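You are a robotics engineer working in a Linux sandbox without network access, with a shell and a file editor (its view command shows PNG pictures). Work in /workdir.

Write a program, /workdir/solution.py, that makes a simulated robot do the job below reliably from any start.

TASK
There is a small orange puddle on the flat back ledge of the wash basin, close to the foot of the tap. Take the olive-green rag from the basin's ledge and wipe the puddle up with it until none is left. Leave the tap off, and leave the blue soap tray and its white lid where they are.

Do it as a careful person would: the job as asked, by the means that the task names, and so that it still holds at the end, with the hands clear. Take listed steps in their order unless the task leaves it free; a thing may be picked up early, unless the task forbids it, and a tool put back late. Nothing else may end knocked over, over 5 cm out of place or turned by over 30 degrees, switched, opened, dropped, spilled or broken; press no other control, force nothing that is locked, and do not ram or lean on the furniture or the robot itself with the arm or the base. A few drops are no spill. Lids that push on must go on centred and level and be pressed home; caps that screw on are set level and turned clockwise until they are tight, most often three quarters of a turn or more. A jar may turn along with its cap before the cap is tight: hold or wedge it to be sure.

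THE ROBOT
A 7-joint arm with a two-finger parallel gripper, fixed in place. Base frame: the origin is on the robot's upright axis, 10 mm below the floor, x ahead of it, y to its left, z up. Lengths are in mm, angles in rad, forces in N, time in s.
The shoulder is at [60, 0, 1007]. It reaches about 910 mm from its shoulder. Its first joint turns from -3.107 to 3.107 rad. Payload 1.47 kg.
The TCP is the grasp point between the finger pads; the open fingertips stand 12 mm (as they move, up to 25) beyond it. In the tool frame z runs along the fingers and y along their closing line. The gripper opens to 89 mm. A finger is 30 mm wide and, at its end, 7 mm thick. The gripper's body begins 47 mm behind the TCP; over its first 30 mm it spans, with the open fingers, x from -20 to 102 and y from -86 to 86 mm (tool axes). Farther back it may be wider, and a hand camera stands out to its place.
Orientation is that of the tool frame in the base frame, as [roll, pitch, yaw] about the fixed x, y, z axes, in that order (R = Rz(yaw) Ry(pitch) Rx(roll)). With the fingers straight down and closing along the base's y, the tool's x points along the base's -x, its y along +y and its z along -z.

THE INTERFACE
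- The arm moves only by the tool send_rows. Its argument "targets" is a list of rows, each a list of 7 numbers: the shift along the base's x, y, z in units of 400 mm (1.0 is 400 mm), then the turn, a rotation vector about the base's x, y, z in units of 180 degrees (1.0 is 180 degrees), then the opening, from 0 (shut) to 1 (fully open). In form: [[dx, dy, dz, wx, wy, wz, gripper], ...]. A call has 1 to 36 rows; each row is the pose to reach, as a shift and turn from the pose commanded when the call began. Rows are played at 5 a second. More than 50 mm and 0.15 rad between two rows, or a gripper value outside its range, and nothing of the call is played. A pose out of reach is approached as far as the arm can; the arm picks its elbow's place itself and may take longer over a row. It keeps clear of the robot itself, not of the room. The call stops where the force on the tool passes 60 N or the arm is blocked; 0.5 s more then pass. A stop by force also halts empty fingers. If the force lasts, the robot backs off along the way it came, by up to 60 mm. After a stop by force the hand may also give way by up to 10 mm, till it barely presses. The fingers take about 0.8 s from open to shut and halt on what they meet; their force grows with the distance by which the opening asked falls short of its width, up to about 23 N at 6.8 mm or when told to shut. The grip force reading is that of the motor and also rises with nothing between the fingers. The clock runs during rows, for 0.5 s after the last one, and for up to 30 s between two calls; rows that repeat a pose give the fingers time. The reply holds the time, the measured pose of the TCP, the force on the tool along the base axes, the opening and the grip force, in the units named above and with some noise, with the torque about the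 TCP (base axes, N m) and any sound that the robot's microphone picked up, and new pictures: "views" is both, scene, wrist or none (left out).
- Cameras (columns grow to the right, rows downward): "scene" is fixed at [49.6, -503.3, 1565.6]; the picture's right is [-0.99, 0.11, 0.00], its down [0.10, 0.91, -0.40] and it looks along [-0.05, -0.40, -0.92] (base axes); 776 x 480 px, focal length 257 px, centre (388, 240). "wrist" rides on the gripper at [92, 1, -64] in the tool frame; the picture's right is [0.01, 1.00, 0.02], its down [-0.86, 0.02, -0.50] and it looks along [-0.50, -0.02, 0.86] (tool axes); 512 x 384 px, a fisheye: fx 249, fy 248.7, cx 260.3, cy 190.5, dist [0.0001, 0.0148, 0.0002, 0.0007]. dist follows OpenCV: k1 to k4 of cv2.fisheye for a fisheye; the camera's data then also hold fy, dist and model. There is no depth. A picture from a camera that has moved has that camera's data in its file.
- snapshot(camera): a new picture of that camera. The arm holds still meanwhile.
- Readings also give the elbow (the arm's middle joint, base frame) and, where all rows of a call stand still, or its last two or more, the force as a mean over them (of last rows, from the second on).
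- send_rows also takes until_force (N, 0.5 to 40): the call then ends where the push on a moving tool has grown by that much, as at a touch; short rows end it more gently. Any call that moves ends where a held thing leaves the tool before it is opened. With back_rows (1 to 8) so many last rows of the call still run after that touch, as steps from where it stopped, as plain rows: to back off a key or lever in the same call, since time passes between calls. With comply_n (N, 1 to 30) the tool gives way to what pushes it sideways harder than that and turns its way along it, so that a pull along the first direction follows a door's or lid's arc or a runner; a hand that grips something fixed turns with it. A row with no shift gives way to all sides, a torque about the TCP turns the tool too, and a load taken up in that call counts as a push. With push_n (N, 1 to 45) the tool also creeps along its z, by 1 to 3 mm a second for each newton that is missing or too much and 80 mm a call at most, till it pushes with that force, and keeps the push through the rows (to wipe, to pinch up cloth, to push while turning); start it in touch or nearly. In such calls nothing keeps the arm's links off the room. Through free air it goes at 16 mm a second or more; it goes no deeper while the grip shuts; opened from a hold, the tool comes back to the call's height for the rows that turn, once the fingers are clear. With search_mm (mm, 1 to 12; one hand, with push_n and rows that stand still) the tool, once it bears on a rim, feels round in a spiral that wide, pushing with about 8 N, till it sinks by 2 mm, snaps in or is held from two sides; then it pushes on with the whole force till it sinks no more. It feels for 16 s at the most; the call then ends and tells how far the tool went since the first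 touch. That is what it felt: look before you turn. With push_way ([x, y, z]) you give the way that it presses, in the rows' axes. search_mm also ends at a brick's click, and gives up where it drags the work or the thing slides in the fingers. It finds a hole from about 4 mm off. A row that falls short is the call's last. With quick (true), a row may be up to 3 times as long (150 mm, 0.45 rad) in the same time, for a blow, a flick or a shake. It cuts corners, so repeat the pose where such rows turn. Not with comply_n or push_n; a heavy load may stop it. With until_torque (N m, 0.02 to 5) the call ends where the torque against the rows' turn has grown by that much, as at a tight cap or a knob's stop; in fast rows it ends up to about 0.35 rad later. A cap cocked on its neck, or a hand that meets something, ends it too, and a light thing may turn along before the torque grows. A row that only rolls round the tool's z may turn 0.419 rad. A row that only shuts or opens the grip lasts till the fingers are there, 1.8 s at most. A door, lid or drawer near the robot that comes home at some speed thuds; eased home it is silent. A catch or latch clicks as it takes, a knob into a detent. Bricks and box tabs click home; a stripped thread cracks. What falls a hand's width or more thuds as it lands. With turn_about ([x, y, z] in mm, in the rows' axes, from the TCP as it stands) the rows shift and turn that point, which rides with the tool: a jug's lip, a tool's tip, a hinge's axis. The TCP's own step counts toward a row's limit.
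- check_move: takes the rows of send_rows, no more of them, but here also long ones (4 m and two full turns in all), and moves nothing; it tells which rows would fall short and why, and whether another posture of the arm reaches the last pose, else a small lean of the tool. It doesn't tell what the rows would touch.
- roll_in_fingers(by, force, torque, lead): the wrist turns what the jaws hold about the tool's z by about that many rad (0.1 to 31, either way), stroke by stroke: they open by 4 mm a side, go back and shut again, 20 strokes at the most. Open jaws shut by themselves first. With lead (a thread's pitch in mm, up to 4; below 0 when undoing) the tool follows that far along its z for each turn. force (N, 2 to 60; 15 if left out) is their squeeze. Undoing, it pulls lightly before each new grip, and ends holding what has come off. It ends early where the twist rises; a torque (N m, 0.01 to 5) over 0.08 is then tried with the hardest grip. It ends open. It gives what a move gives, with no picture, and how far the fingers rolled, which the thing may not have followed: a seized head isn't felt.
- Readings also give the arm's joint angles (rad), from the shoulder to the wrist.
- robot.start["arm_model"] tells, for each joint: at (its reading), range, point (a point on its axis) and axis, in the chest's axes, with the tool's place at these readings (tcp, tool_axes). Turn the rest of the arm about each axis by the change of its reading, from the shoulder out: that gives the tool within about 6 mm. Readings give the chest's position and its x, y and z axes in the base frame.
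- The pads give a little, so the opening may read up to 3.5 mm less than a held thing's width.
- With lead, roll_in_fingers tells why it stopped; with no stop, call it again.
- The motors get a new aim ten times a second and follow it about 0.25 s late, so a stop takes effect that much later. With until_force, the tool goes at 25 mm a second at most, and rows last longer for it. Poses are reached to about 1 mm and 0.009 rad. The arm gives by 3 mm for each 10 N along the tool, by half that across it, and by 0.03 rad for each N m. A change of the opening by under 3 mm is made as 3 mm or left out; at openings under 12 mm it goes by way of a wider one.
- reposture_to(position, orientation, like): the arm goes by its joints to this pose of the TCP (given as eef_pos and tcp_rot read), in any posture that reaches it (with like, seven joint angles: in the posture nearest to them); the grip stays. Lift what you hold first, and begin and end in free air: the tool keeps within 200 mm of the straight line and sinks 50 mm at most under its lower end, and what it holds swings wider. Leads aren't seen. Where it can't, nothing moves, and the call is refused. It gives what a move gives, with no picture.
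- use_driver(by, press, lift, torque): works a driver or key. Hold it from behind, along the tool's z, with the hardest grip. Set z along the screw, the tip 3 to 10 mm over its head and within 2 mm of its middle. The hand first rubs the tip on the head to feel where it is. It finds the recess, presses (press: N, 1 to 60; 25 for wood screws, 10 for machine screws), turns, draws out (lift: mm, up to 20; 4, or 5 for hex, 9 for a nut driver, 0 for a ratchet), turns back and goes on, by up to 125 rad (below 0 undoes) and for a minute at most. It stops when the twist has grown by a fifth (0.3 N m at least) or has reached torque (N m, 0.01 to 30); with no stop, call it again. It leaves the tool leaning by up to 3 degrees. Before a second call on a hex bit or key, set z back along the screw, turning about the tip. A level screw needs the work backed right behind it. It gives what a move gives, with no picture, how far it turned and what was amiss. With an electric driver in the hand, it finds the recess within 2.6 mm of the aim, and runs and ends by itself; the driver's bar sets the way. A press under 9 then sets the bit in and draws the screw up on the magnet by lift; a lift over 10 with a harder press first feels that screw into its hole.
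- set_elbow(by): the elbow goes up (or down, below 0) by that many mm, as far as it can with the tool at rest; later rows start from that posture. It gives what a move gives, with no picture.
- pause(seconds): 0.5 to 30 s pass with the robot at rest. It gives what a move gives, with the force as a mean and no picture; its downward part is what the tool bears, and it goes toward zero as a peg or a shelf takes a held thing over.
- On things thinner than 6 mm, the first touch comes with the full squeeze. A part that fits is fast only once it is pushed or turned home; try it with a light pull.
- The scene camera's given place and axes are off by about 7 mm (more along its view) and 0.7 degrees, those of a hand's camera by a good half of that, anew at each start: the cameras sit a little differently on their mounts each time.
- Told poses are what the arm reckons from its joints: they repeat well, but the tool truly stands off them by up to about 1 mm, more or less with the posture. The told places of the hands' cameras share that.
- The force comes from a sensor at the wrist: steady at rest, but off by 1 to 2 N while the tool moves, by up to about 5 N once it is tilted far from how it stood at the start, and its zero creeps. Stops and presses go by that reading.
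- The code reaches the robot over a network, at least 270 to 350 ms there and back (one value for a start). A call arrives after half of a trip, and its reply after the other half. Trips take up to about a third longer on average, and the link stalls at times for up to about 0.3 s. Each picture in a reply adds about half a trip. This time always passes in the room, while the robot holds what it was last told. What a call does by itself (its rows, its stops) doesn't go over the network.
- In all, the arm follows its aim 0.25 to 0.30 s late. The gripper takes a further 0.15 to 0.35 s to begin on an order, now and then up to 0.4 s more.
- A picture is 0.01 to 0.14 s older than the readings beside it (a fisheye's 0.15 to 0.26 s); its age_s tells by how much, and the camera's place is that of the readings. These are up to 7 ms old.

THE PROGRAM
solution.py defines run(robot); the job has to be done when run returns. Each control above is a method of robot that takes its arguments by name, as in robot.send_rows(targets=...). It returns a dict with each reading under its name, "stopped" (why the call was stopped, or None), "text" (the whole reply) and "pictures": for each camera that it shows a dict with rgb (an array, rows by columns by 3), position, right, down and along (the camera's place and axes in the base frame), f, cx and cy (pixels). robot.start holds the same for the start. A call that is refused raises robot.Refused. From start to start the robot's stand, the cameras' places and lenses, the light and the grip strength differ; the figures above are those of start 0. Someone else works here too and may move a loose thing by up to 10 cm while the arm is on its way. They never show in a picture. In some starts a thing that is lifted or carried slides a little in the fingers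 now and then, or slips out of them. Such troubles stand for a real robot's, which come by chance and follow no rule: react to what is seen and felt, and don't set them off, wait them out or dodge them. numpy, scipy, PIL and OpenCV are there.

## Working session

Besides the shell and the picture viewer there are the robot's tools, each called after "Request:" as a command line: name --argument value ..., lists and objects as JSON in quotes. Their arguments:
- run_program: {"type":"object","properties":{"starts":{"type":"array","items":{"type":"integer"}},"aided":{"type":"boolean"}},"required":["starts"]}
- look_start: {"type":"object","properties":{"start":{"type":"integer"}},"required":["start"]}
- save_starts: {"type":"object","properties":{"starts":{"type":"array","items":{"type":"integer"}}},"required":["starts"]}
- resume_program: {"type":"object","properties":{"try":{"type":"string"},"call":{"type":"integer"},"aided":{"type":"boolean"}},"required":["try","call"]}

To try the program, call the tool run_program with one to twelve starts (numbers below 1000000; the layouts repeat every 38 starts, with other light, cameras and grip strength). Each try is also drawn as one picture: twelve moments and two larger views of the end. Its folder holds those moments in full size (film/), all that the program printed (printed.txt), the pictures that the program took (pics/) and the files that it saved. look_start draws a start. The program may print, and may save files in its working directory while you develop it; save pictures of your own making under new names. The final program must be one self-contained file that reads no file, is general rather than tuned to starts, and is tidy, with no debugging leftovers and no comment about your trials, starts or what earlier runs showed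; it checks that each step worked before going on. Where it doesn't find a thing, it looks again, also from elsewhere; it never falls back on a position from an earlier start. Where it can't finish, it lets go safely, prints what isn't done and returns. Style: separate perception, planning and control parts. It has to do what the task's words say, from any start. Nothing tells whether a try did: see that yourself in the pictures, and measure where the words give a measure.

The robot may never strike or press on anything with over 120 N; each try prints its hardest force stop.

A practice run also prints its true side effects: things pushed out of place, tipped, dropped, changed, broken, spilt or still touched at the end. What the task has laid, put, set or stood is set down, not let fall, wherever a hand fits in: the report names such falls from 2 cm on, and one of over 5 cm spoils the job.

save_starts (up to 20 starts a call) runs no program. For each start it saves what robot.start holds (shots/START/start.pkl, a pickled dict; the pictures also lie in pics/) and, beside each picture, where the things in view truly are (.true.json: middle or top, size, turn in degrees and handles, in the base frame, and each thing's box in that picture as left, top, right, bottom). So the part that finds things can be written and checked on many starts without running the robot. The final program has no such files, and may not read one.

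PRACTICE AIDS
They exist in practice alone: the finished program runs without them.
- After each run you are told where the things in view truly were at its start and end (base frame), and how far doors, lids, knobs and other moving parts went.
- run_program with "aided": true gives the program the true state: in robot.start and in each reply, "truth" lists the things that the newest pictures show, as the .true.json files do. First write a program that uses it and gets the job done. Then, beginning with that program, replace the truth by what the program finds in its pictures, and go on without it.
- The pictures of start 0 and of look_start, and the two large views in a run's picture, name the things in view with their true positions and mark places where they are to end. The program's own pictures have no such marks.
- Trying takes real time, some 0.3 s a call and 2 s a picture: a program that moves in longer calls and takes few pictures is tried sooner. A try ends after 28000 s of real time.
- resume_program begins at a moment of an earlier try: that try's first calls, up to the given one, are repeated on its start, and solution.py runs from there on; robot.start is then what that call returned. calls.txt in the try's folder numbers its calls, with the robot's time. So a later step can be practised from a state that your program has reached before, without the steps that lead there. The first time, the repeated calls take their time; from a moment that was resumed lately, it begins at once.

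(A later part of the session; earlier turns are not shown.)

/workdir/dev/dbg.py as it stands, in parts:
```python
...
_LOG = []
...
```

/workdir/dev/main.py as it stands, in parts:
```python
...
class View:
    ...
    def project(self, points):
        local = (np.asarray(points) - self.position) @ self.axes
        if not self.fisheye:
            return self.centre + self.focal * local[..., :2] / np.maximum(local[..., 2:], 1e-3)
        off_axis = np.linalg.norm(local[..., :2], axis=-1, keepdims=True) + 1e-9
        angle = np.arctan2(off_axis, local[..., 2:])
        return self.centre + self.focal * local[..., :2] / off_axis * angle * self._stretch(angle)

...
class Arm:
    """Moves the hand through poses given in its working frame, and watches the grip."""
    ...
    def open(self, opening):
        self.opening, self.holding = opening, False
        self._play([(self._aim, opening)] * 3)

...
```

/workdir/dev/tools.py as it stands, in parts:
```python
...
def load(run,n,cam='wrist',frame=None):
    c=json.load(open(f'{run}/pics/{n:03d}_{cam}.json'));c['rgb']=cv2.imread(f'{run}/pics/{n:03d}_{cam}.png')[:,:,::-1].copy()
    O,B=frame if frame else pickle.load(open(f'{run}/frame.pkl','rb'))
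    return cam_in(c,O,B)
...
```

View /workdir/runs/022_start10/film.png

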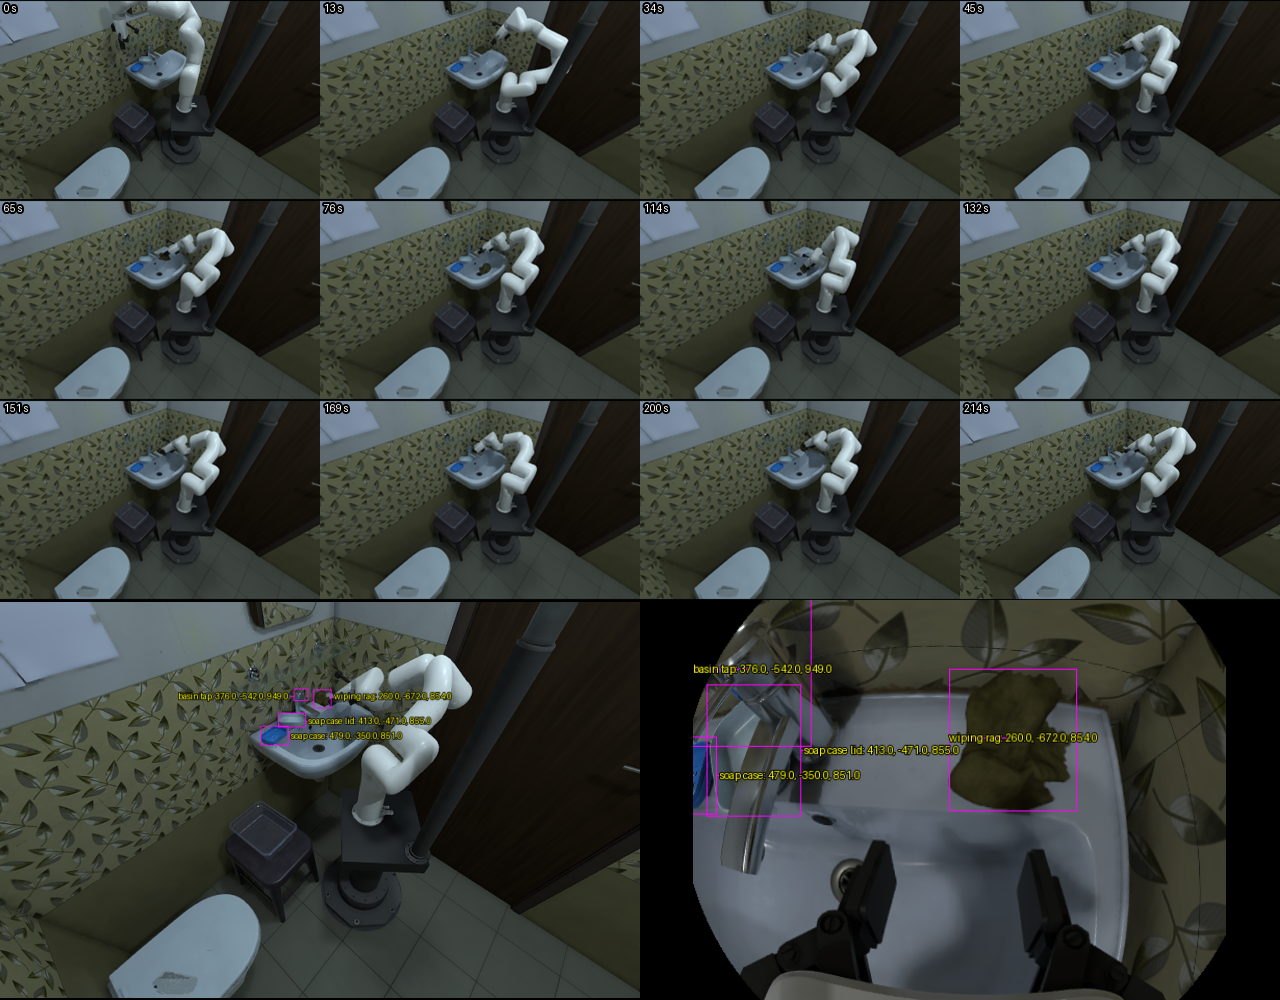

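Request:
run_program --starts '[26,27,28,29,30,31,32,33,34,35,36,37]'

```text
start 26: the program ran to its end; ended at 147 s after 55 calls; force stops 0; side effects: none; picture: runs/023_start26/film.png
truly, at the start (base frame, mm): wiping rag middle [747.0, 132.0, 842.0], its own corners [[736.0, 223.0, 856.0], [828.0, 107.0, 859.0], [824.0, 105.0, 852.0], [737.0, 220.0, 858.0]], 48% lying open
truly, at the end (base frame, mm): wiping rag middle [753.0, 112.0, 848.0], its own corners [[769.0, 98.0, 842.0], [815.0, 85.0, 855.0], [812.0, 80.0, 851.0], [725.0, 165.0, 851.0]], 30% lying open; basin tap middle [624.0, 279.0, 945.0], turned to 0.0 degrees (shut 0.0, open 90.0); soap case lid middle [555.0, 323.0, 851.0], turned -111.0 degrees; soap case middle [465.0, 427.0, 847.0], turned -6.0 degrees
truly, parts that move: basin tap turns from 0 (shut) to 90 (open) degrees: 0 at the start, 0 to 0 on the way, 0 at the end
Done: the puddle is wiped up and the rag is back on the ledge.

start 27: the program ran to its end; ended at 158 s after 61 calls; force stops 0; side effects: none; picture: runs/023_start27/film.png
truly, at the start (base frame, mm): wiping rag middle [225.0, -776.0, 843.0], its own corners [[313.0, -754.0, 857.0], [210.0, -860.0, 860.0], [207.0, -856.0, 853.0], [311.0, -755.0, 859.0]], 48% lying open; basin tap middle [356.0, -636.0, 946.0], turned to 0.0 degrees (shut 0.0, open 90.0); soap case lid middle [399.0, -563.0, 852.0], turned 173.0 degrees
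truly, at the end (base frame, mm): wiping rag middle [216.0, -781.0, 850.0], its own corners [[267.0, -759.0, 841.0], [191.0, -847.0, 842.0], [204.0, -850.0, 842.0], [257.0, -766.0, 842.0]], 33% lying open; basin tap middle [356.0, -636.0, 946.0], turned to 0.0 degrees (shut 0.0, open 90.0); soap case lid middle [399.0, -563.0, 852.0], turned 173.0 degrees; soap case middle [478.0, -461.0, 848.0], turned -124.0 degrees
truly, parts that move: basin tap turns from 0 (shut) to 90 (open) degrees: 0 at the start, 0 to 0 on the way, 0 at the end
Trying again: a move fell short.
Done: the puddle is wiped up and the rag is back on the ledge.

start 28: the program ran to its end; ended at 145 s after 57 calls; force stops 0; side effects: none; picture: runs/023_start28/film.png
truly, at the start (base frame, mm): wiping rag middle [243.0, -661.0, 846.0], its own corners [[330.0, -636.0, 860.0], [230.0, -745.0, 863.0], [227.0, -741.0, 856.0], [328.0, -637.0, 862.0]], 48% lying open; basin tap middle [369.0, -516.0, 949.0], turned to 0.0 degrees (shut 0.0, open 90.0); soap case middle [481.0, -327.0, 851.0], turned -88.0 degrees; soap case lid middle [411.0, -445.0, 855.0], turned 179.0 degrees
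truly, at the end (base frame, mm): wiping rag middle [228.0, -672.0, 852.0], its own corners [[266.0, -646.0, 843.0], [211.0, -749.0, 852.0], [218.0, -743.0, 848.0], [244.0, -646.0, 845.0]], 32% lying open; basin tap middle [369.0, -516.0, 949.0], turned to 0.0 degrees (shut 0.0, open 90.0); soap case lid middle [411.0, -445.0, 855.0], turned 179.0 degrees; soap case middle [481.0, -327.0, 851.0], turned -88.0 degrees
truly, parts that move: basin tap turns from 0 (shut) to 90 (open) degrees: 0 at the start, 0 to 0 on the way, 0 at the end
Done: the puddle is wiped up and the rag is back on the ledge.

start 29: the program ran to its end; ended at 176 s after 76 calls; force stops 0; side effects: none; picture: runs/023_start29/film.png
truly, at the start (base frame, mm): wiping rag middle [205.0, -749.0, 852.0], its own corners [[292.0, -725.0, 867.0], [191.0, -832.0, 869.0], [188.0, -829.0, 863.0], [290.0, -726.0, 868.0]], 48% lying open
truly, at the end (base frame, mm): wiping rag middle [199.0, -740.0, 860.0], its own corners [[182.0, -739.0, 848.0], [183.0, -778.0, 852.0], [191.0, -772.0, 851.0], [212.0, -737.0, 848.0]], 17% lying open; basin tap middle [333.0, -606.0, 955.0], turned to 0.0 degrees (shut 0.0, open 90.0); soap case lid middle [367.0, -537.0, 862.0], turned 173.0 degrees; soap case middle [447.0, -426.0, 858.0], turned -131.0 degrees
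truly, parts that move: basin tap turns from 0 (shut) to 90 (open) degrees: 0 at the start, 0 to 0 on the way, 0 at the end
Trying again: the rag is not back at its place.
Trying again: a move fell short.
Not done: putting the rag back, as it found no way there; nothing moved.

start 30: the program ran to its end; ended at 142 s after 55 calls; force stops 0; side effects: none; picture: runs/023_start30/film.png
truly, at the start (base frame, mm): wiping rag middle [269.0, -720.0, 847.0], its own corners [[355.0, -691.0, 861.0], [260.0, -805.0, 863.0], [257.0, -801.0, 857.0], [353.0, -692.0, 863.0]], 48% lying open; basin tap middle [388.0, -570.0, 950.0], turned to 0.0 degrees (shut 0.0, open 90.0); soap case lid middle [427.0, -498.0, 856.0], turned -175.0 degrees; soap case middle [484.0, -382.0, 852.0], turned -105.0 degrees
truly, at the end (base frame, mm): wiping rag middle [272.0, -713.0, 853.0], its own corners [[254.0, -760.0, 842.0], [261.0, -780.0, 847.0], [261.0, -773.0, 846.0], [262.0, -750.0, 842.0]], 23% lying open; basin tap middle [388.0, -570.0, 950.0], turned to 0.0 degrees (shut 0.0, open 90.0); soap case lid middle [427.0, -498.0, 856.0], turned -175.0 degrees; soap case middle [484.0, -382.0, 852.0], turned -105.0 degrees
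truly, parts that move: basin tap turns from 0 (shut) to 90 (open) degrees: 0 at the start, 0 to 0 on the way, 0 at the end
Done: the puddle is wiped up and the rag is back on the ledge.

start 31: the program ran to its end; ended at 138 s after 55 calls; force stops 0; side effects: none; picture: runs/023_start31/film.png
truly, at the start (base frame, mm): wiping rag middle [176.0, -766.0, 844.0], its own corners [[265.0, -751.0, 858.0], [153.0, -848.0, 860.0], [151.0, -844.0, 854.0], [263.0, -752.0, 860.0]], 48% lying open
truly, at the end (base frame, mm): wiping rag middle [172.0, -760.0, 850.0], its own corners [[208.0, -714.0, 845.0], [161.0, -831.0, 867.0], [154.0, -830.0, 858.0], [222.0, -714.0, 869.0]], 32% lying open; basin tap middle [318.0, -637.0, 947.0], turned to 0.0 degrees (shut 0.0, open 90.0); soap case lid middle [365.0, -577.0, 853.0], turned 175.0 degrees; soap case middle [455.0, -470.0, 849.0], turned -105.0 degrees
truly, parts that move: basin tap turns from 0 (shut) to 90 (open) degrees: 0 at the start, 0 to 0 on the way, 0 at the end
Done: the puddle is wiped up and the rag is back on the ledge.

start 32: the program ran to its end; ended at 222 s after 90 calls; force stops 0; side effects: none; picture: runs/023_start32/film.png
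truly, at the start (base frame, mm): wiping rag middle [112.0, -785.0, 853.0], its own corners [[202.0, -775.0, 868.0], [86.0, -867.0, 870.0], [84.0, -863.0, 864.0], [199.0, -775.0, 869.0]], 48% lying open
truly, at the end (base frame, mm): wiping rag middle [113.0, -773.0, 864.0], its own corners [[127.0, -770.0, 849.0], [77.0, -822.0, 856.0], [90.0, -836.0, 857.0], [134.0, -756.0, 852.0]], 25% lying open; basin tap middle [259.0, -662.0, 957.0], turned to 0.0 degrees (shut 0.0, open 90.0); soap case lid middle [307.0, -599.0, 863.0], turned 159.0 degrees; soap case middle [405.0, -503.0, 859.0], turned -122.0 degrees
truly, parts that move: basin tap turns from 0 (shut) to 90 (open) degrees: 0 at the start, 0 to 0 on the way, 0 at the end
Trying again: a move fell short.
Trying again: the rag is not back at its place.
Trying again: a move fell short.
Done: the puddle is wiped up and the rag is back on the ledge.

start 33: the program ran to its end; ended at 144 s after 55 calls; force stops 0; side effects: none; picture: runs/023_start33/film.png
truly, at the start (base frame, mm): wiping rag middle [149.0, -764.0, 846.0], its own corners [[239.0, -751.0, 860.0], [125.0, -845.0, 862.0], [123.0, -841.0, 856.0], [237.0, -752.0, 862.0]], 48% lying open; basin tap middle [294.0, -638.0, 949.0], turned to 0.0 degrees (shut 0.0, open 90.0)
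truly, at the end (base frame, mm): wiping rag middle [146.0, -752.0, 851.0], its own corners [[230.0, -741.0, 866.0], [110.0, -821.0, 868.0], [106.0, -819.0, 865.0], [213.0, -729.0, 878.0]], 40% lying open; basin tap middle [294.0, -638.0, 949.0], turned to 0.0 degrees (shut 0.0, open 90.0); soap case lid middle [339.0, -571.0, 855.0], turned 160.0 degrees; soap case middle [437.0, -477.0, 851.0], turned -106.0 degrees
truly, parts that move: basin tap turns from 0 (shut) to 90 (open) degrees: 0 at the start, 0 to 0 on the way, 0 at the end
Done: the puddle is wiped up and the rag is back on the ledge.

start 34: the program ran to its end; ended at 156 s after 62 calls; force stops 0; side effects: none; picture: runs/023_start34/film.png
truly, at the start (base frame, mm): wiping rag middle [740.0, 142.0, 848.0], its own corners [[728.0, 232.0, 863.0], [822.0, 118.0, 865.0], [818.0, 116.0, 859.0], [728.0, 230.0, 864.0]], 48% lying open; basin tap middle [614.0, 287.0, 952.0], turned to 0.0 degrees (shut 0.0, open 90.0)
truly, at the end (base frame, mm): wiping rag middle [751.0, 114.0, 854.0], its own corners [[796.0, 89.0, 844.0], [817.0, 77.0, 847.0], [808.0, 84.0, 851.0], [770.0, 113.0, 844.0]], 28% lying open; basin tap middle [614.0, 287.0, 952.0], turned to 0.0 degrees (shut 0.0, open 90.0); soap case lid middle [544.0, 339.0, 858.0], turned -116.0 degrees; soap case middle [455.0, 425.0, 854.0], turned -9.0 degrees
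truly, parts that move: basin tap turns from 0 (shut) to 90 (open) degrees: 0 at the start, 0 to 0 on the way, 0 at the end
Done: the puddle is wiped up and the rag is back on the ledge.

start 35: the program ran to its end; ended at 181 s after 76 calls; force stops 0; side effects: none; picture: runs/023_start35/film.png
truly, at the start (base frame, mm): wiping rag middle [229.0, -769.0, 853.0], its own corners [[317.0, -748.0, 867.0], [213.0, -853.0, 869.0], [210.0, -849.0, 863.0], [315.0, -748.0, 869.0]], 48% lying open; basin tap middle [360.0, -629.0, 956.0], turned to 0.0 degrees (shut 0.0, open 90.0); soap case lid middle [403.0, -554.0, 862.0], turned 162.0 degrees; soap case middle [474.0, -452.0, 858.0], turned -95.0 degrees
truly, at the end (base frame, mm): wiping rag middle [245.0, -731.0, 861.0], its own corners [[222.0, -696.0, 848.0], [212.0, -773.0, 848.0], [229.0, -797.0, 857.0], [233.0, -701.0, 848.0]], 23% lying open; basin tap middle [360.0, -629.0, 956.0], turned to 0.0 degrees (shut 0.0, open 90.0); soap case lid middle [403.0, -554.0, 862.0], turned 162.0 degrees; soap case middle [474.0, -452.0, 858.0], turned -95.0 degrees
truly, parts that move: basin tap turns from 0 (shut) to 90 (open) degrees: 0 at the start, 0 to 0 on the way, 0 at the end
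Trying again: the rag is not back at its place.
Trying again: a move fell short.
Not done: putting the rag back, as it found no way there; nothing moved.

start 36: the program ran to its end; ended at 144 s after 57 calls; force stops 0; side effects: none; picture: runs/023_start36/film.png
truly, at the start (base frame, mm): wiping rag middle [228.0, -655.0, 842.0], its own corners [[316.0, -631.0, 856.0], [214.0, -739.0, 858.0], [212.0, -735.0, 852.0], [313.0, -632.0, 857.0]], 48% lying open; soap case middle [474.0, -328.0, 847.0], turned -89.0 degrees; basin tap middle [356.0, -512.0, 945.0], turned to 0.0 degrees (shut 0.0, open 90.0); soap case lid middle [398.0, -437.0, 851.0], turned 175.0 degrees
truly, at the end (base frame, mm): wiping rag middle [225.0, -642.0, 848.0], its own corners [[265.0, -587.0, 863.0], [215.0, -716.0, 871.0], [214.0, -713.0, 866.0], [264.0, -584.0, 867.0]], 32% lying open; basin tap middle [356.0, -512.0, 945.0], turned to 0.0 degrees (shut 0.0, open 90.0); soap case lid middle [398.0, -437.0, 851.0], turned 175.0 degrees; soap case middle [474.0, -328.0, 847.0], turned -89.0 degrees
truly, parts that move: basin tap turns from 0 (shut) to 90 (open) degrees: 0 at the start, 0 to 0 on the way, 0 at the end
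Done: the puddle is wiped up and the rag is back on the ledge.

start 37: the program ran to its end; ended at 194 s after 87 calls; force stops 0; side effects: none; picture: runs/023_start37/film.png
truly, at the start (base frame, mm): wiping rag middle [219.0, -768.0, 849.0], its own corners [[306.0, -744.0, 863.0], [205.0, -851.0, 865.0], [202.0, -848.0, 859.0], [304.0, -745.0, 865.0]], 48% lying open
truly, at the end (base frame, mm): wiping rag middle [212.0, -762.0, 852.0], its own corners [[298.0, -747.0, 867.0], [191.0, -845.0, 864.0], [197.0, -840.0, 862.0], [282.0, -728.0, 881.0]], 46% lying open; basin tap middle [347.0, -625.0, 952.0], turned to 0.0 degrees (shut 0.0, open 90.0); soap case lid middle [388.0, -556.0, 858.0], turned -177.0 degrees; soap case middle [466.0, -446.0, 854.0], turned -106.0 degrees
truly, parts that move: basin tap turns from 0 (shut) to 90 (open) degrees: 0 at the start, 0 to 0 on the way, 0 at the end
Done: the puddle is wiped up and the rag is back on the ledge.
```

```bash
cd /workdir && head -c 1500 runs/023_start29/calls.txt; echo; wc runs/023_start*/calls.txt; ls runs/023_start29/pics
```

```text
1 5.8 s send_rows
2 11.7 s send_rows
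3 12.0 s snapshot
4 18.4 s send_rows
5 18.6 s snapshot
6 21.0 s send_rows
7 21.3 s snapshot
8 23.4 s send_rows
9 23.7 s snapshot
10 25.7 s send_rows
11 26.0 s snapshot
12 27.7 s send_rows
13 28.0 s snapshot
14 31.3 s send_rows
15 33.3 s send_rows
16 34.5 s send_rows
17 34.8 s snapshot
18 36.8 s send_rows
19 38.6 s send_rows
20 40.2 s send_rows
21 40.5 s snapshot
22 43.2 s send_rows
23 48.2 s send_rows
24 50.0 s send_rows
25 51.6 s send_rows
26 51.9 s snapshot
27 55.9 s send_rows
28 58.3 s send_rows
29 62.3 s send_rows
30 64.8 s send_rows
31 66.9 s send_rows
32 71.2 s send_rows
33 73.8 s send_rows
34 75.9 s send_rows
35 80.1 s send_rows
36 82.9 s send_rows
37 83.2 s snapshot
38 87.2 s send_rows
39 89.5 s send_rows
40 96.7 s send_rows
41 99.3 s send_rows
42 101.5 s send_rows
43 108.8 s send_rows
44 111.2 s send_rows
45 113.4 s send_rows
46 117.4 s send_rows
47 120.2 s send_rows
48 120.5 s snapshot
49 122.3 s send_rows
50 124.5 s send_rows
51 128.7 s send_rows
52 130.3 s send_rows
53 132.1 s send_rows
54 133.5 s send_rows
55 133.8 s snapshot
56 135.2 s send_rows
57 135.5 s snapshot
58 137.5 s send_rows
59 139.3 s send_rows
60 140.9 s send_rows
61 141.2 s snapshot
62 144.0 s send_rows
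63 148.8 s send_rows
64 150.6 s send_rows
65 152.0 s send_rows
66 153.8 s send_rows
67 155.2 s send_rows
68 157.9 s send_rows
69 163.0 s send_rows
70 164.8 s send_rows
71 167.3 s send_rows
72 171.1 s send_rows
73 172.9 s send_rows
74 174.8 s send_rows
75 176.2 s 
   55   220  1095 runs/023_start26/calls.txt
   61   244  1222 runs/023_start27/calls.txt
   57   228  1134 runs/023_start28/calls.txt
   75   300  1510 runs/023_start29/calls.txt
   55   220  1094 runs/023_start30/calls.txt
   55   220  1094 runs/023_start31/calls.txt
   90   360  1830 runs/023_start32/calls.txt
   55   220  1094 runs/023_start33/calls.txt
   62   248  1236 runs/023_start34/calls.txt
   75   300  1511 runs/023_start35/calls.txt
   57   228  1134 runs/023_start36/calls.txt
   87   348  1758 runs/023_start37/calls.txt
  784  3136 15712 total
000_scene.json
000_scene.png
000_wrist.json
000_wrist.png
005_wrist.json
005_wrist.png
008_wrist.json
008_wrist.png
010_wrist.json
010_wrist.png
013_wrist.json
013_wrist.png
015_wrist.json
015_wrist.png
017_wrist.json
017_wrist.png
022_wrist.json
022_wrist.png
027_wrist.json
027_wrist.png
034_wrist.json
034_wrist.png
049_wrist.json
049_wrist.png
064_wrist.json
064_wrist.png
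073_wrist.json
073_wrist.png
075_wrist.json
075_wrist.png
080_wrist.json
080_wrist.png
```

View /workdir/runs/023_start29/film.png

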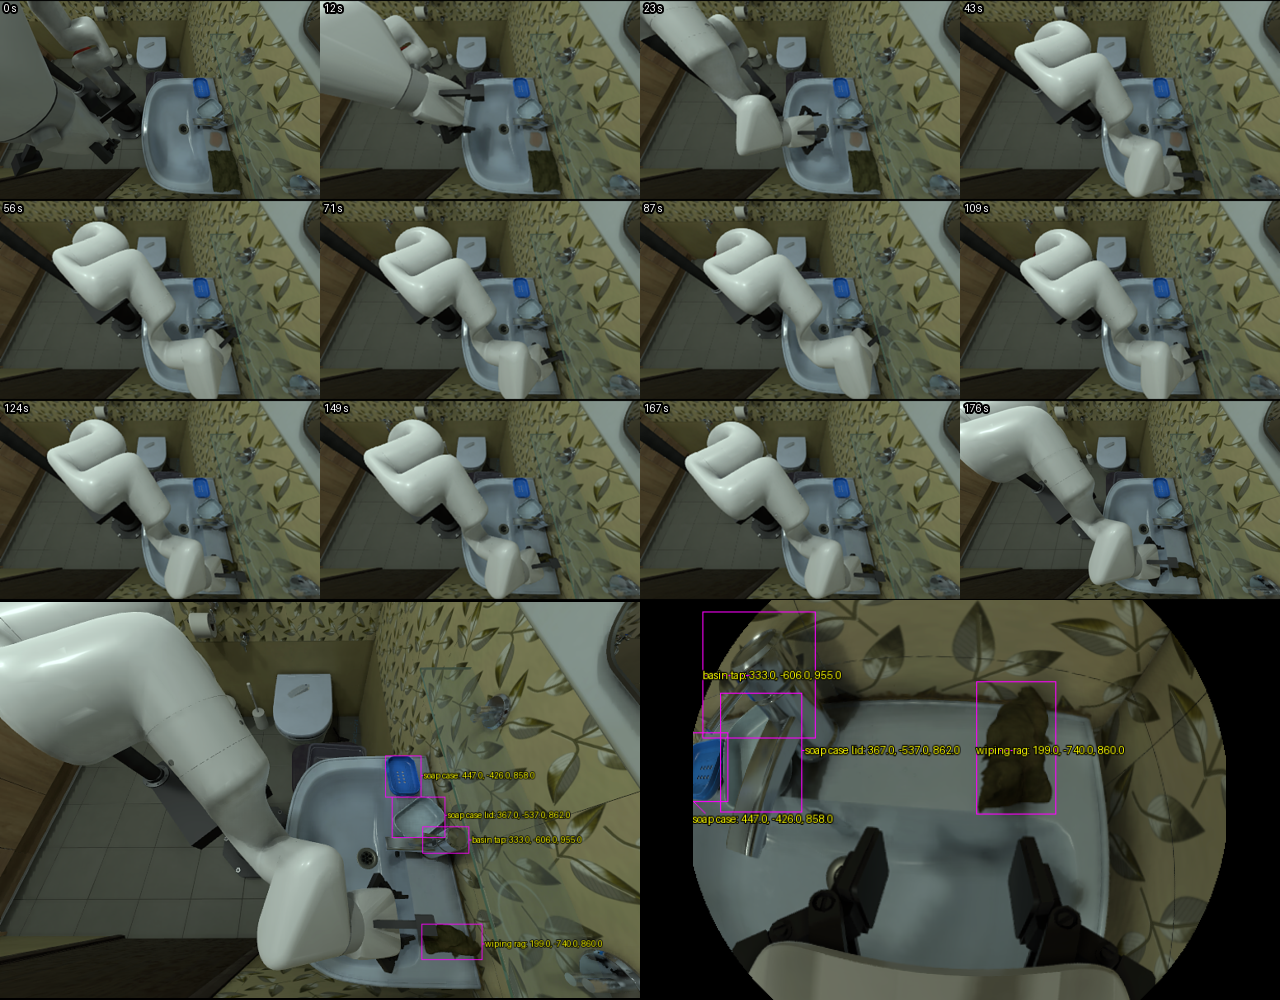

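```bash
cd /workdir && python3 - <<'E'
s=open('dev/dbg.py').read()
if 'reach' not in s:
    s=s.replace("""    return s
Arm._play = _p""","""    if 'reach' in r['text'] or 'short' in r['text']: _LOG.append('   TEXT ' + r['text'].split('elbow')[-1][:600])
    return s
Arm._play = _p""")
open('dev/dbg.py','w').write(s)
E
cp dev/main.py dev/main_v023.py; cat dev/main.py dev/dbg.py > solution.py
```

```text
(no output)
```

Request:
run_program --starts '[27,29,32,35]' --aided true

```text
start 27: the program ran to its end; ended at 144 s after 55 calls; force stops 0; side effects: none; picture: runs/024_start27/film.png
truly, at the start (base frame, mm): wiping rag middle [225.0, -776.0, 843.0], its own corners [[313.0, -754.0, 857.0], [210.0, -860.0, 860.0], [207.0, -856.0, 853.0], [311.0, -755.0, 859.0]], 48% lying open; basin tap middle [356.0, -636.0, 946.0], turned to 0.0 degrees (shut 0.0, open 90.0); soap case lid middle [399.0, -563.0, 852.0], turned 173.0 degrees
truly, at the end (base frame, mm): wiping rag middle [232.0, -760.0, 851.0], its own corners [[246.0, -732.0, 838.0], [222.0, -823.0, 866.0], [220.0, -819.0, 862.0], [243.0, -725.0, 838.0]], 26% lying open; basin tap middle [356.0, -636.0, 946.0], turned to 0.0 degrees (shut 0.0, open 90.0); soap case lid middle [399.0, -563.0, 852.0], turned 173.0 degrees; soap case middle [478.0, -461.0, 848.0], turned -124.0 degrees
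truly, parts that move: basin tap turns from 0 (shut) to 90 (open) degrees: 0 at the start, 0 to 0 on the way, 0 at the end
Done: the puddle is wiped up and the rag is back on the ledge.

start 29: the program ran to its end; ended at 136 s after 55 calls; force stops 0; side effects: none; picture: runs/024_start29/film.png
truly, at the start (base frame, mm): wiping rag middle [205.0, -749.0, 852.0], its own corners [[292.0, -725.0, 867.0], [191.0, -832.0, 869.0], [188.0, -829.0, 863.0], [290.0, -726.0, 868.0]], 48% lying open
truly, at the end (base frame, mm): wiping rag middle [191.0, -752.0, 859.0], its own corners [[168.0, -794.0, 848.0], [184.0, -819.0, 848.0], [187.0, -815.0, 850.0], [176.0, -782.0, 848.0]], 27% lying open; basin tap middle [333.0, -606.0, 955.0], turned to 0.0 degrees (shut 0.0, open 90.0); soap case lid middle [367.0, -537.0, 862.0], turned 173.0 degrees; soap case middle [447.0, -426.0, 858.0], turned -131.0 degrees
truly, parts that move: basin tap turns from 0 (shut) to 90 (open) degrees: 0 at the start, 0 to 0 on the way, 0 at the end
Done: the puddle is wiped up and the rag is back on the ledge.

start 32: the program ran to its end; ended at 141 s after 55 calls; force stops 0; side effects: none; picture: runs/024_start32/film.png
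truly, at the start (base frame, mm): wiping rag middle [112.0, -785.0, 853.0], its own corners [[202.0, -775.0, 868.0], [86.0, -867.0, 870.0], [84.0, -863.0, 864.0], [199.0, -775.0, 869.0]], 48% lying open
truly, at the end (base frame, mm): wiping rag middle [111.0, -768.0, 859.0], its own corners [[158.0, -730.0, 863.0], [78.0, -835.0, 876.0], [79.0, -831.0, 872.0], [157.0, -725.0, 860.0]], 31% lying open; basin tap middle [259.0, -662.0, 957.0], turned to 0.0 degrees (shut 0.0, open 90.0); soap case lid middle [307.0, -599.0, 863.0], turned 159.0 degrees; soap case middle [405.0, -503.0, 859.0], turned -122.0 degrees
truly, parts that move: basin tap turns from 0 (shut) to 90 (open) degrees: 0 at the start, 0 to 0 on the way, 0 at the end
Done: the puddle is wiped up and the rag is back on the ledge.

start 35: the program ran to its end; ended at 138 s after 55 calls; force stops 0; side effects: none; picture: runs/024_start35/film.png
truly, at the start (base frame, mm): wiping rag middle [229.0, -769.0, 853.0], its own corners [[317.0, -748.0, 867.0], [213.0, -853.0, 869.0], [210.0, -849.0, 863.0], [315.0, -748.0, 869.0]], 48% lying open; basin tap middle [360.0, -629.0, 956.0], turned to 0.0 degrees (shut 0.0, open 90.0); soap case lid middle [403.0, -554.0, 862.0], turned 162.0 degrees; soap case middle [474.0, -452.0, 858.0], turned -95.0 degrees
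truly, at the end (base frame, mm): wiping rag middle [234.0, -757.0, 863.0], its own corners [[259.0, -755.0, 848.0], [216.0, -824.0, 854.0], [219.0, -818.0, 853.0], [249.0, -740.0, 851.0]], 24% lying open; basin tap middle [360.0, -629.0, 956.0], turned to 0.0 degrees (shut 0.0, open 90.0); soap case lid middle [403.0, -554.0, 862.0], turned 162.0 degrees; soap case middle [474.0, -452.0, 858.0], turned -95.0 degrees
truly, parts that move: basin tap turns from 0 (shut) to 90 (open) degrees: 0 at the start, 0 to 0 on the way, 0 at the end
Done: the puddle is wiped up and the rag is back on the ledge.
```

```bash
cd /workdir && cut -c1-230 runs/024_start29/log.txt; grep -c TEXT runs/024*/log.txt; python3 - <<'E'
import pickle,glob
s=pickle.load(open(sorted(glob.glob('shots/*/start.pkl'))[0],'rb'))
print(s['arm_model'])
E
```

```text
t6.3 n4 - tip [-10.  369.2 255.7] F [-0.5 -0.  -0.3] w 88.9 0.0 elb [288. 669. 463.] q [-1.681, -0.29, 0.136, 1.895, 0.031, 1.531, 1.583] 
t12.2 n24 - tip [-19.9 348.1 231.5] F [-0.2  0.1 -0.2] w 88.9 0.0 elb [313. 752. 443.] q [-1.384, -0.555, -0.246, 2.342, 0.408, 0.974, -1.054] 
t19.1 n6 - tip [-155.5  267.1  121.2] F [-0.1  0.3 -0.1] w 88.9 0.1 elb [215. 618. 457.] q [-1.203, 0.052, -0.454, 2.115, 0.888, 0.621, -1.655] 
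t21.8 n7 - tip [-92.1 251.3 102.9] F [-0.1  0.3  0.1] w 88.9 0.0 elb [221. 619. 458.] q [-1.141, 0.035, -0.442, 2.152, 0.777, 0.681, -0.869] 
t24.2 n6 - tip [-22.1 244.8  94.9] F [-0.4  0.4  0.4] w 88.9 0.1 elb [227. 641. 461.] q [-1.157, -0.037, -0.476, 2.33, 1.279, 0.883, -1.719] 
t26.5 n5 - tip [-81.9 238.6  58.5] F [0.  0.3 0.3] w 88.9 0.0 elb [208. 602. 453.] q [-1.169, 0.113, -0.49, 2.274, 1.492, 0.812, -2.321] 
t28.5 n4 - tip [-140.3  218.2   57.1] F [-0.1 -0.1  0.1] w 88.9 0.1 elb [188. 565. 437.] q [-1.215, 0.267, -0.431, 2.039, 1.262, 0.716, -1.82] 
t32.2 n3 - tip [-140.   160.9   47.5] F [-0.3  0.1  0.4] w 88.9 0.0 elb [180. 531. 414.] q [-1.222, 0.37, -0.379, 1.929, 1.412, 0.728, -1.89] 
t34.2 n3 - tip [-139.9  161.    47.7] F [-0.3  0.1  0.3] w 62.0 0.1 elb [180. 531. 414.] q [-1.222, 0.37, -0.379, 1.93, 1.412, 0.728, -1.89] 
t35.4 n2 - tip [-140.   160.9   47.7] F [-0.4  0.2  0.3] w 62.0 0.1 elb [180. 531. 414.] q [-1.222, 0.37, -0.379, 1.93, 1.412, 0.728, -1.89] 
LOOK 0 rag (15072, array([-195.4,   55.9])) spill [(3607, [-107.0, 26.0], [-37.0, 91.0])]
t37.7 n5 - tip [-160.2  109.7   46.2] F [-0.2  0.1  0.1] w 62.0 0.1 elb [155. 498. 384.] q [-1.265, 0.541, -0.353, 1.702, 1.424, 0.822, -1.874] 
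t39.5 n5 - tip [-183.3   64.1   45.7] F [-0.3  0.4  0.3] w 62.0 0.0 elb [145. 472. 356.] q [-1.246, 0.674, -0.346, 1.511, 1.428, 0.757, -1.742] 
t41.2 n4 - tip [-183.4   64.5   23.7] F [-0.3  0.   0.2] w 62.0 0.0 elb [140. 467. 349.] q [-1.258, 0.705, -0.328, 1.513, 1.466, 0.745, -1.791] 
LOOK 1 rag (11776, array([-194. ,   50.6])) spill [(3616, [-108.0, 25.0], [-38.0, 91.0])]
t44.3 n12 T tip [-183.9   63.5   -2.3] F [-0.3  0.1  1.7] w 62.0 0.5 elb [134. 461. 338.] q [-1.271, 0.75, -0.307, 1.504, 1.511, 0.731, -1.847] stopped in row 10: the force on the tool changed by as much as was asked; the commande
t50.0 n14 P tip [-183.5   62.4   -0.2] F [0.5 0.  8.3] w 8.4 20.9 elb [133. 462. 338.] q [-1.274, 0.749, -0.304, 1.503, 1.517, 0.733, -1.848] 
t51.8 n5 - tip [-182.5   65.6   38.4] F [-0.2  0.1 -0.1] w 7.3 18.1 elb [143. 471. 354.] q [-1.248, 0.681, -0.34, 1.513, 1.422, 0.752, -1.744] 
t53.4 n4 - tip [-204.9   62.1   35.1] F [-0.1  0.1  0. ] w 7.3 17.4 elb [130. 465. 339.] q [-1.288, 0.747, -0.342, 1.421, 1.417, 0.789, -1.726] 
LOOK 2 rag (5947, array([-198.3,   32.8])) spill [(3564, [-108.0, 26.0], [-39.0, 91.0])]
t57.6 n15 - tip [-45.8  58.2  24.5] F [-0.3  0.1  0.3] w 6.4 17.3 elb [129. 466. 339.] q [-1.312, 0.744, -0.251, 1.389, 1.164, 1.276, -2.028] 
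t60.0 n12 T tip [-45.8  58.    3.4] F [-0.1 -0.1  2.9] w 6.4 16.1 elb [125. 462. 332.] q [-1.318, 0.773, -0.241, 1.395, 1.18, 1.253, -2.061] stopped in row 8: the force on the tool changed by as much as was asked; the commanded po
t64.0 n16 P tip [-122.4   58.1    2.5] F [1.5 0.4 5.8] w 6.8 16.9 elb [126. 468. 339.] q [-1.323, 0.747, -0.265, 1.47, 1.339, 0.998, -1.95] 
t66.4 n8 - tip [-44.3  37.6  21.3] F [-0.2  0.2  0.4] w 6.4 15.6 elb [124. 457. 325.] q [-1.312, 0.803, -0.227, 1.295, 1.15, 1.269, -1.981] 
t68.6 n11 T tip [-44.6  36.7   4. ] F [0.  0.4 2. ] w 6.4 16.5 elb [120. 453. 318.] q [-1.318, 0.831, -0.218, 1.295, 1.161, 1.251, -2.004] stopped in row 7: the force on the tool changed by as much as was asked; the commanded pose
t72.8 n17 P tip [-122.5   36.4    3.1] F [1.4 0.7 5. ] w 6.8 16.2 elb [122. 460. 328.] q [-1.323, 0.791, -0.239, 1.395, 1.326, 0.976, -1.913] 
t75.4 n9 - tip [-39.4  80.7  21.6] F [-0.4  0.   0.3] w 6.4 15.8 elb [134. 480. 356.] q [-1.333, 0.668, -0.223, 1.51, 1.145, 1.243, -2.072] 
t77.5 n11 T tip [-39.2  80.4   3.9] F [-0.3 -0.3  2.4] w 6.4 15.8 elb [130. 475. 350.] q [-1.337, 0.696, -0.215, 1.513, 1.159, 1.225, -2.098] stopped in row 7: the force on the tool changed by as much as was asked; the commanded p
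t81.8 n17 P tip [-122.7   79.7    2.7] F [1.4 0.2 5.3] w 6.4 16.5 elb [126. 479. 350.] q [-1.358, 0.698, -0.243, 1.539, 1.318, 1.002, -1.979] 
t84.6 n10 - tip [-205.6   63.1   32.3] F [-0.1  0.2 -0.2] w 6.4 15.8 elb [126. 470. 340.] q [-1.321, 0.742, -0.288, 1.424, 1.393, 0.757, -1.728] 
LOOK 3 rag (2079, array([-180.6,   24.1])) spill []
t88.9 n15 - tip [-40.5  28.5  23.4] F [-0.5  0.5  0.3] w 5.9 15.2 elb [121. 457. 322.] q [-1.326, 0.813, -0.187, 1.271, 1.133, 1.25, -1.962] 
t91.1 n12 T tip [-40.4  27.6   5.4] F [0.1 0.1 2. ] w 6.4 15.4 elb [119. 453. 315.] q [-1.33, 0.84, -0.178, 1.274, 1.143, 1.23, -1.988] stopped in row 7: the force on the tool changed by as much as was asked; the commanded pose no
t98.3 n32 P tip [-122.2   91.     2.5] F [ 1.2 -0.9  4.1] w 6.4 15.7 elb [127. 487. 357.] q [-1.375, 0.663, -0.225, 1.59, 1.316, 0.988, -2.011] 
t100.9 n9 - tip [-39.9  91.8  21.8] F [-0.2  0.2  0.2] w 5.9 15.5 elb [132. 486. 361.] q [-1.363, 0.644, -0.199, 1.545, 1.126, 1.241, -2.086] 
t103.1 n11 T tip [-39.6  91.    3.9] F [ 0.2 -0.6  2. ] w 5.9 15.3 elb [129. 482. 355.] q [-1.367, 0.672, -0.192, 1.548, 1.14, 1.222, -2.115] stopped in row 7: the force on the tool changed by as much as was asked; the commanded p
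t110.3 n32 P tip [-122.6   29.1    2.7] F [1.6 1.5 5.6] w 6.4 15.8 elb [116. 460. 322.] q [-1.353, 0.815, -0.19, 1.347, 1.276, 0.967, -1.871] 
t112.9 n8 - tip [-45.8  59.   21.6] F [0.1 0.2 0.4] w 5.9 15.1 elb [123. 473. 341.] q [-1.368, 0.733, -0.166, 1.401, 1.119, 1.232, -2.025] 
t115.1 n11 T tip [-45.6  57.9   3.8] F [-0.3  0.3  2.4] w 5.9 15.2 elb [119. 468. 334.] q [-1.37, 0.763, -0.157, 1.401, 1.127, 1.216, -2.051] stopped in row 7: the force on the tool changed by as much as was asked; the commanded p
t119.1 n16 P tip [-121.9   58.4    2.8] F [1.1 0.1 4.8] w 6.4 15.5 elb [119. 474. 339.] q [-1.382, 0.74, -0.183, 1.466, 1.288, 0.974, -1.937] 
t121.9 n10 - tip [-205.9   63.1   31.5] F [-0.1  0.  -0.2] w 5.9 15.2 elb [122. 473. 341.] q [-1.354, 0.738, -0.239, 1.424, 1.36, 0.737, -1.719] 
LOOK 4 rag (1837, array([-206.8,   22.1])) spill []
t124.0 n4 - tip [-183.4   64.2   24.2] F [-0.4  0.   0. ] w 5.9 15.1 elb [133. 476. 351.] q [-1.33, 0.691, -0.22, 1.515, 1.398, 0.691, -1.772] 
t126.2 n12 T tip [-183.2   62.9    6.5] F [-0.5 -0.3  2.3] w 6.4 15.3 elb [128. 472. 344.] q [-1.339, 0.721, -0.204, 1.51, 1.435, 0.679, -1.815] stopped in row 7: the force on the tool changed by as much as was asked; the commande
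t130.2 n9 P tip [-183.5   63.4   -0.6] F [ 0.5 -0.2  2.8] w 62.0 0.1 elb [126. 470. 342.] q [-1.344, 0.731, -0.199, 1.51, 1.45, 0.675, -1.84] 
t132.0 n5 - tip [-184.    64.3   44.8] F [-0.1  0.1  0. ] w 62.0 0.1 elb [136. 481. 358.] q [-1.323, 0.661, -0.232, 1.513, 1.365, 0.705, -1.73] 
t133.8 n5 - tip [-159.5  109.3   45.8] F [-0.2 -0.3  0.3] w 62.0 0.0 elb [146. 508. 385.] q [-1.36, 0.529, -0.232, 1.7, 1.368, 0.785, -1.862] 
t135.3 n3 - tip [-138.6  160.2   47.2] F [-0.3 -0.3  0.2] w 62.0 0.0 elb [175. 540. 415.] q [-1.326, 0.356, -0.255, 1.934, 1.386, 0.691, -1.885] 
LOOK 5 rag (8004, array([-209.5,   57.8])) spill []
runs/024_start27/log.txt:0
runs/024_start29/log.txt:0
runs/024_start32/log.txt:0
runs/024_start35/log.txt:0
{'at': [-2.10626, -0.18274, -0.00017, 1.77971, -0.00035, 1.54462, 1.03428], 'range': [[-3.05433, 3.05433], [-2.02458, 2.05949], [-3.05433, 3.05433], [-0.05236, 3.15905], [-3.05433, 3.05433], [-1.65806, 3.10669], [-3.05433, 3.05433]], 'point': [[60.0, 0.0, 0.0], [60.0, 0.0, 0.0], [87.2, 45.8, 288.1], [60.8, 1.4, 297.7], [-115.0, -294.8, 366.2], [-115.0, -294.8, 366.2], [-153.8, -360.1, 269.2]], 'axis': [[0.0, 0.0, 1.0], [0.86, -0.5103, 0.0], [0.0927, 0.1562, 0.9834], [0.86, -0.5104, 0.0], [-0.5102, -0.8597, -0.0262], [0.86, -0.5104, -0.0003], [-0.0003, 0.0001, -1.0]], 'slides': [False, False, False, False, False, False, False], 'tcp': [-153.8, -360.1, 119.4], 'tool_axes': [[-1.0, -0.0008, 0.0003], [-0.0008, 1.0, 0.0001], [-0.0003, 0.0001, -1.0]]}
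```

```bash
cd /workdir && for s in 27 32 35; do echo $s; awk '{printf "%s:%s:%s ", $1,$2,substr($4,1,3)}' runs/023_start$s/calls.txt; echo; done; ls dev
```

```text
27
1:5.5:sen 2:11.2:sen 3:11.6:sna 4:18.0:sen 5:18.4:sna 6:20.9:sen 7:21.2:sna 8:23.5:sen 9:23.9:sna 10:25.9:sen 11:26.3:sna 12:28.1:sen 13:28.5:sna 14:31.4:sen 15:33.5:sen 16:34.9:sen 17:35.2:sna 18:37.3:sen 19:39.3:sen 20:41.0:sen 21:41.4:sna 22:44.3:sen 23:54.4:sen 24:56.3:sen 25:57.8:sen 26:59.7:sen 27:61.2:sen 28:64.3:sen 29:66.0:rep 30:70.7:sen 31:72.8:sen 32:73.2:sna 33:77.3:sen 34:79.8:sen 35:83.9:sen 36:86.4:sen 37:88.7:sen 38:93.1:sen 39:95.8:sen 40:98.1:sen 41:102.4:sen 42:105.3:sen 43:105.7:sna 44:109.8:sen 45:112.2:sen 46:119.5:sen 47:122.2:sen 48:124.5:sen 49:131.8:sen 50:134.3:sen 51:136.6:sen 52:140.7:sen 53:143.6:sen 54:143.9:sna 55:145.8:sen 56:148.4:sen 57:152.3:sen 58:154.2:sen 59:156.1:sen 60:157.6:sen 61:157.9:sna 
32
1:6.2:sen 2:11.7:sen 3:12.0:sna 4:18.6:sen 5:18.9:sna 6:21.3:sen 7:21.6:sna 8:23.8:sen 9:24.1:sna 10:26.2:sen 11:26.5:sna 12:28.2:sen 13:28.6:sna 14:31.8:sen 15:33.9:sen 16:35.1:sen 17:35.4:sna 18:37.5:sen 19:39.4:sen 20:41.0:sen 21:41.3:sna 22:44.1:sen 23:54.4:sen 24:56.2:sen 25:57.7:sen 26:59.6:sen 27:61.0:sen 28:63.7:sen 29:65.2:rep 30:69.8:sen 31:71.8:sen 32:72.1:sna 33:75.8:sen 34:78.1:sen 35:83.2:sen 36:86.5:sen 37:88.6:sen 38:93.9:sen 39:97.1:sen 40:99.2:sen 41:104.5:sen 42:107.3:sen 43:109.5:sen 44:114.6:sen 45:116.6:sen 46:116.9:sna 47:121.1:sen 48:123.4:sen 49:131.4:sen 50:132.5:sen 51:135.6:sen 52:137.8:sen 53:145.9:sen 54:147.1:sen 55:150.3:sen 56:152.4:sen 57:157.5:sen 58:159.8:sen 59:160.0:sna 60:161.9:sen 61:164.3:sen 62:168.2:sen 63:170.1:sen 64:171.9:sen 65:173.4:sen 66:173.7:sna 67:175.2:sen 68:175.5:sna 69:177.5:sen 70:179.6:sen 71:181.3:sen 72:181.6:sna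 73:184.5:sen 74:190.0:sen 75:191.9:sen 76:193.4:sen 77:195.4:sen 78:196.9:sen 79:199.6:sen 80:201.1:rep 81:205.8:sen 82:207.8:sen 83:208.1:sna 84:210.0:sen 85:212.4:sen 86:216.3:sen 87:218.1:sen 88:220.0:sen 89:221.5:sen 90:221.9:sna 
35
1:6.0:sen 2:11.6:sen 3:12.0:sna 4:18.3:sen 5:18.6:sna 6:21.1:sen 7:21.4:sna 8:23.7:sen 9:24.1:sna 10:26.3:sen 11:26.6:sna 12:28.5:sen 13:28.9:sna 14:32.1:sen 15:34.2:sen 16:35.5:sen 17:35.8:sna 18:37.9:sen 19:39.8:sen 20:41.5:sen 21:41.8:sna 22:44.6:sen 23:50.4:sen 24:52.2:sen 25:54.0:sen 26:54.3:sna 27:58.4:sen 28:60.6:sen 29:64.8:sen 30:67.2:sen 31:69.3:sen 32:73.5:sen 33:76.0:sen 34:78.2:sen 35:82.4:sen 36:85.1:sen 37:85.5:sna 38:89.5:sen 39:91.9:sen 40:99.2:sen 41:101.6:sen 42:103.8:sen 43:111.0:sen 44:113.3:sen 45:115.5:sen 46:119.7:sen 47:122.6:sen 48:123.0:sna 49:124.9:sen 50:127.3:sen 51:131.2:sen 52:133.1:sen 53:134.9:sen 54:136.4:sen 55:136.8:sna 56:138.3:sen 57:138.6:sna 58:140.7:sen 59:142.8:sen 60:144.5:sen 61:144.8:sna 62:147.5:sen 63:152.8:sen 64:154.7:sen 65:156.2:sen 66:158.1:sen 67:159.6:sen 68:162.8:sen 69:168.0:sen 70:169.9:sen 71:172.2:sen 72:175.9:sen 73:177.8:sen 74:179.7:sen 75:181.2:sen 
base.py
dbg.py
df.py
e1.py
e2.py
e3.py
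faults.py
fb.npy
fb.py
fe.py
frames.py
ik.py
jr.py
load.py
m.png
main.py
main_v023.py
mk.sh
mkf.py
mont.py
mont2.py
p1.py
p2.py
p3.py
rv.py
sheet.py
t.py
tools.py
z.png
```

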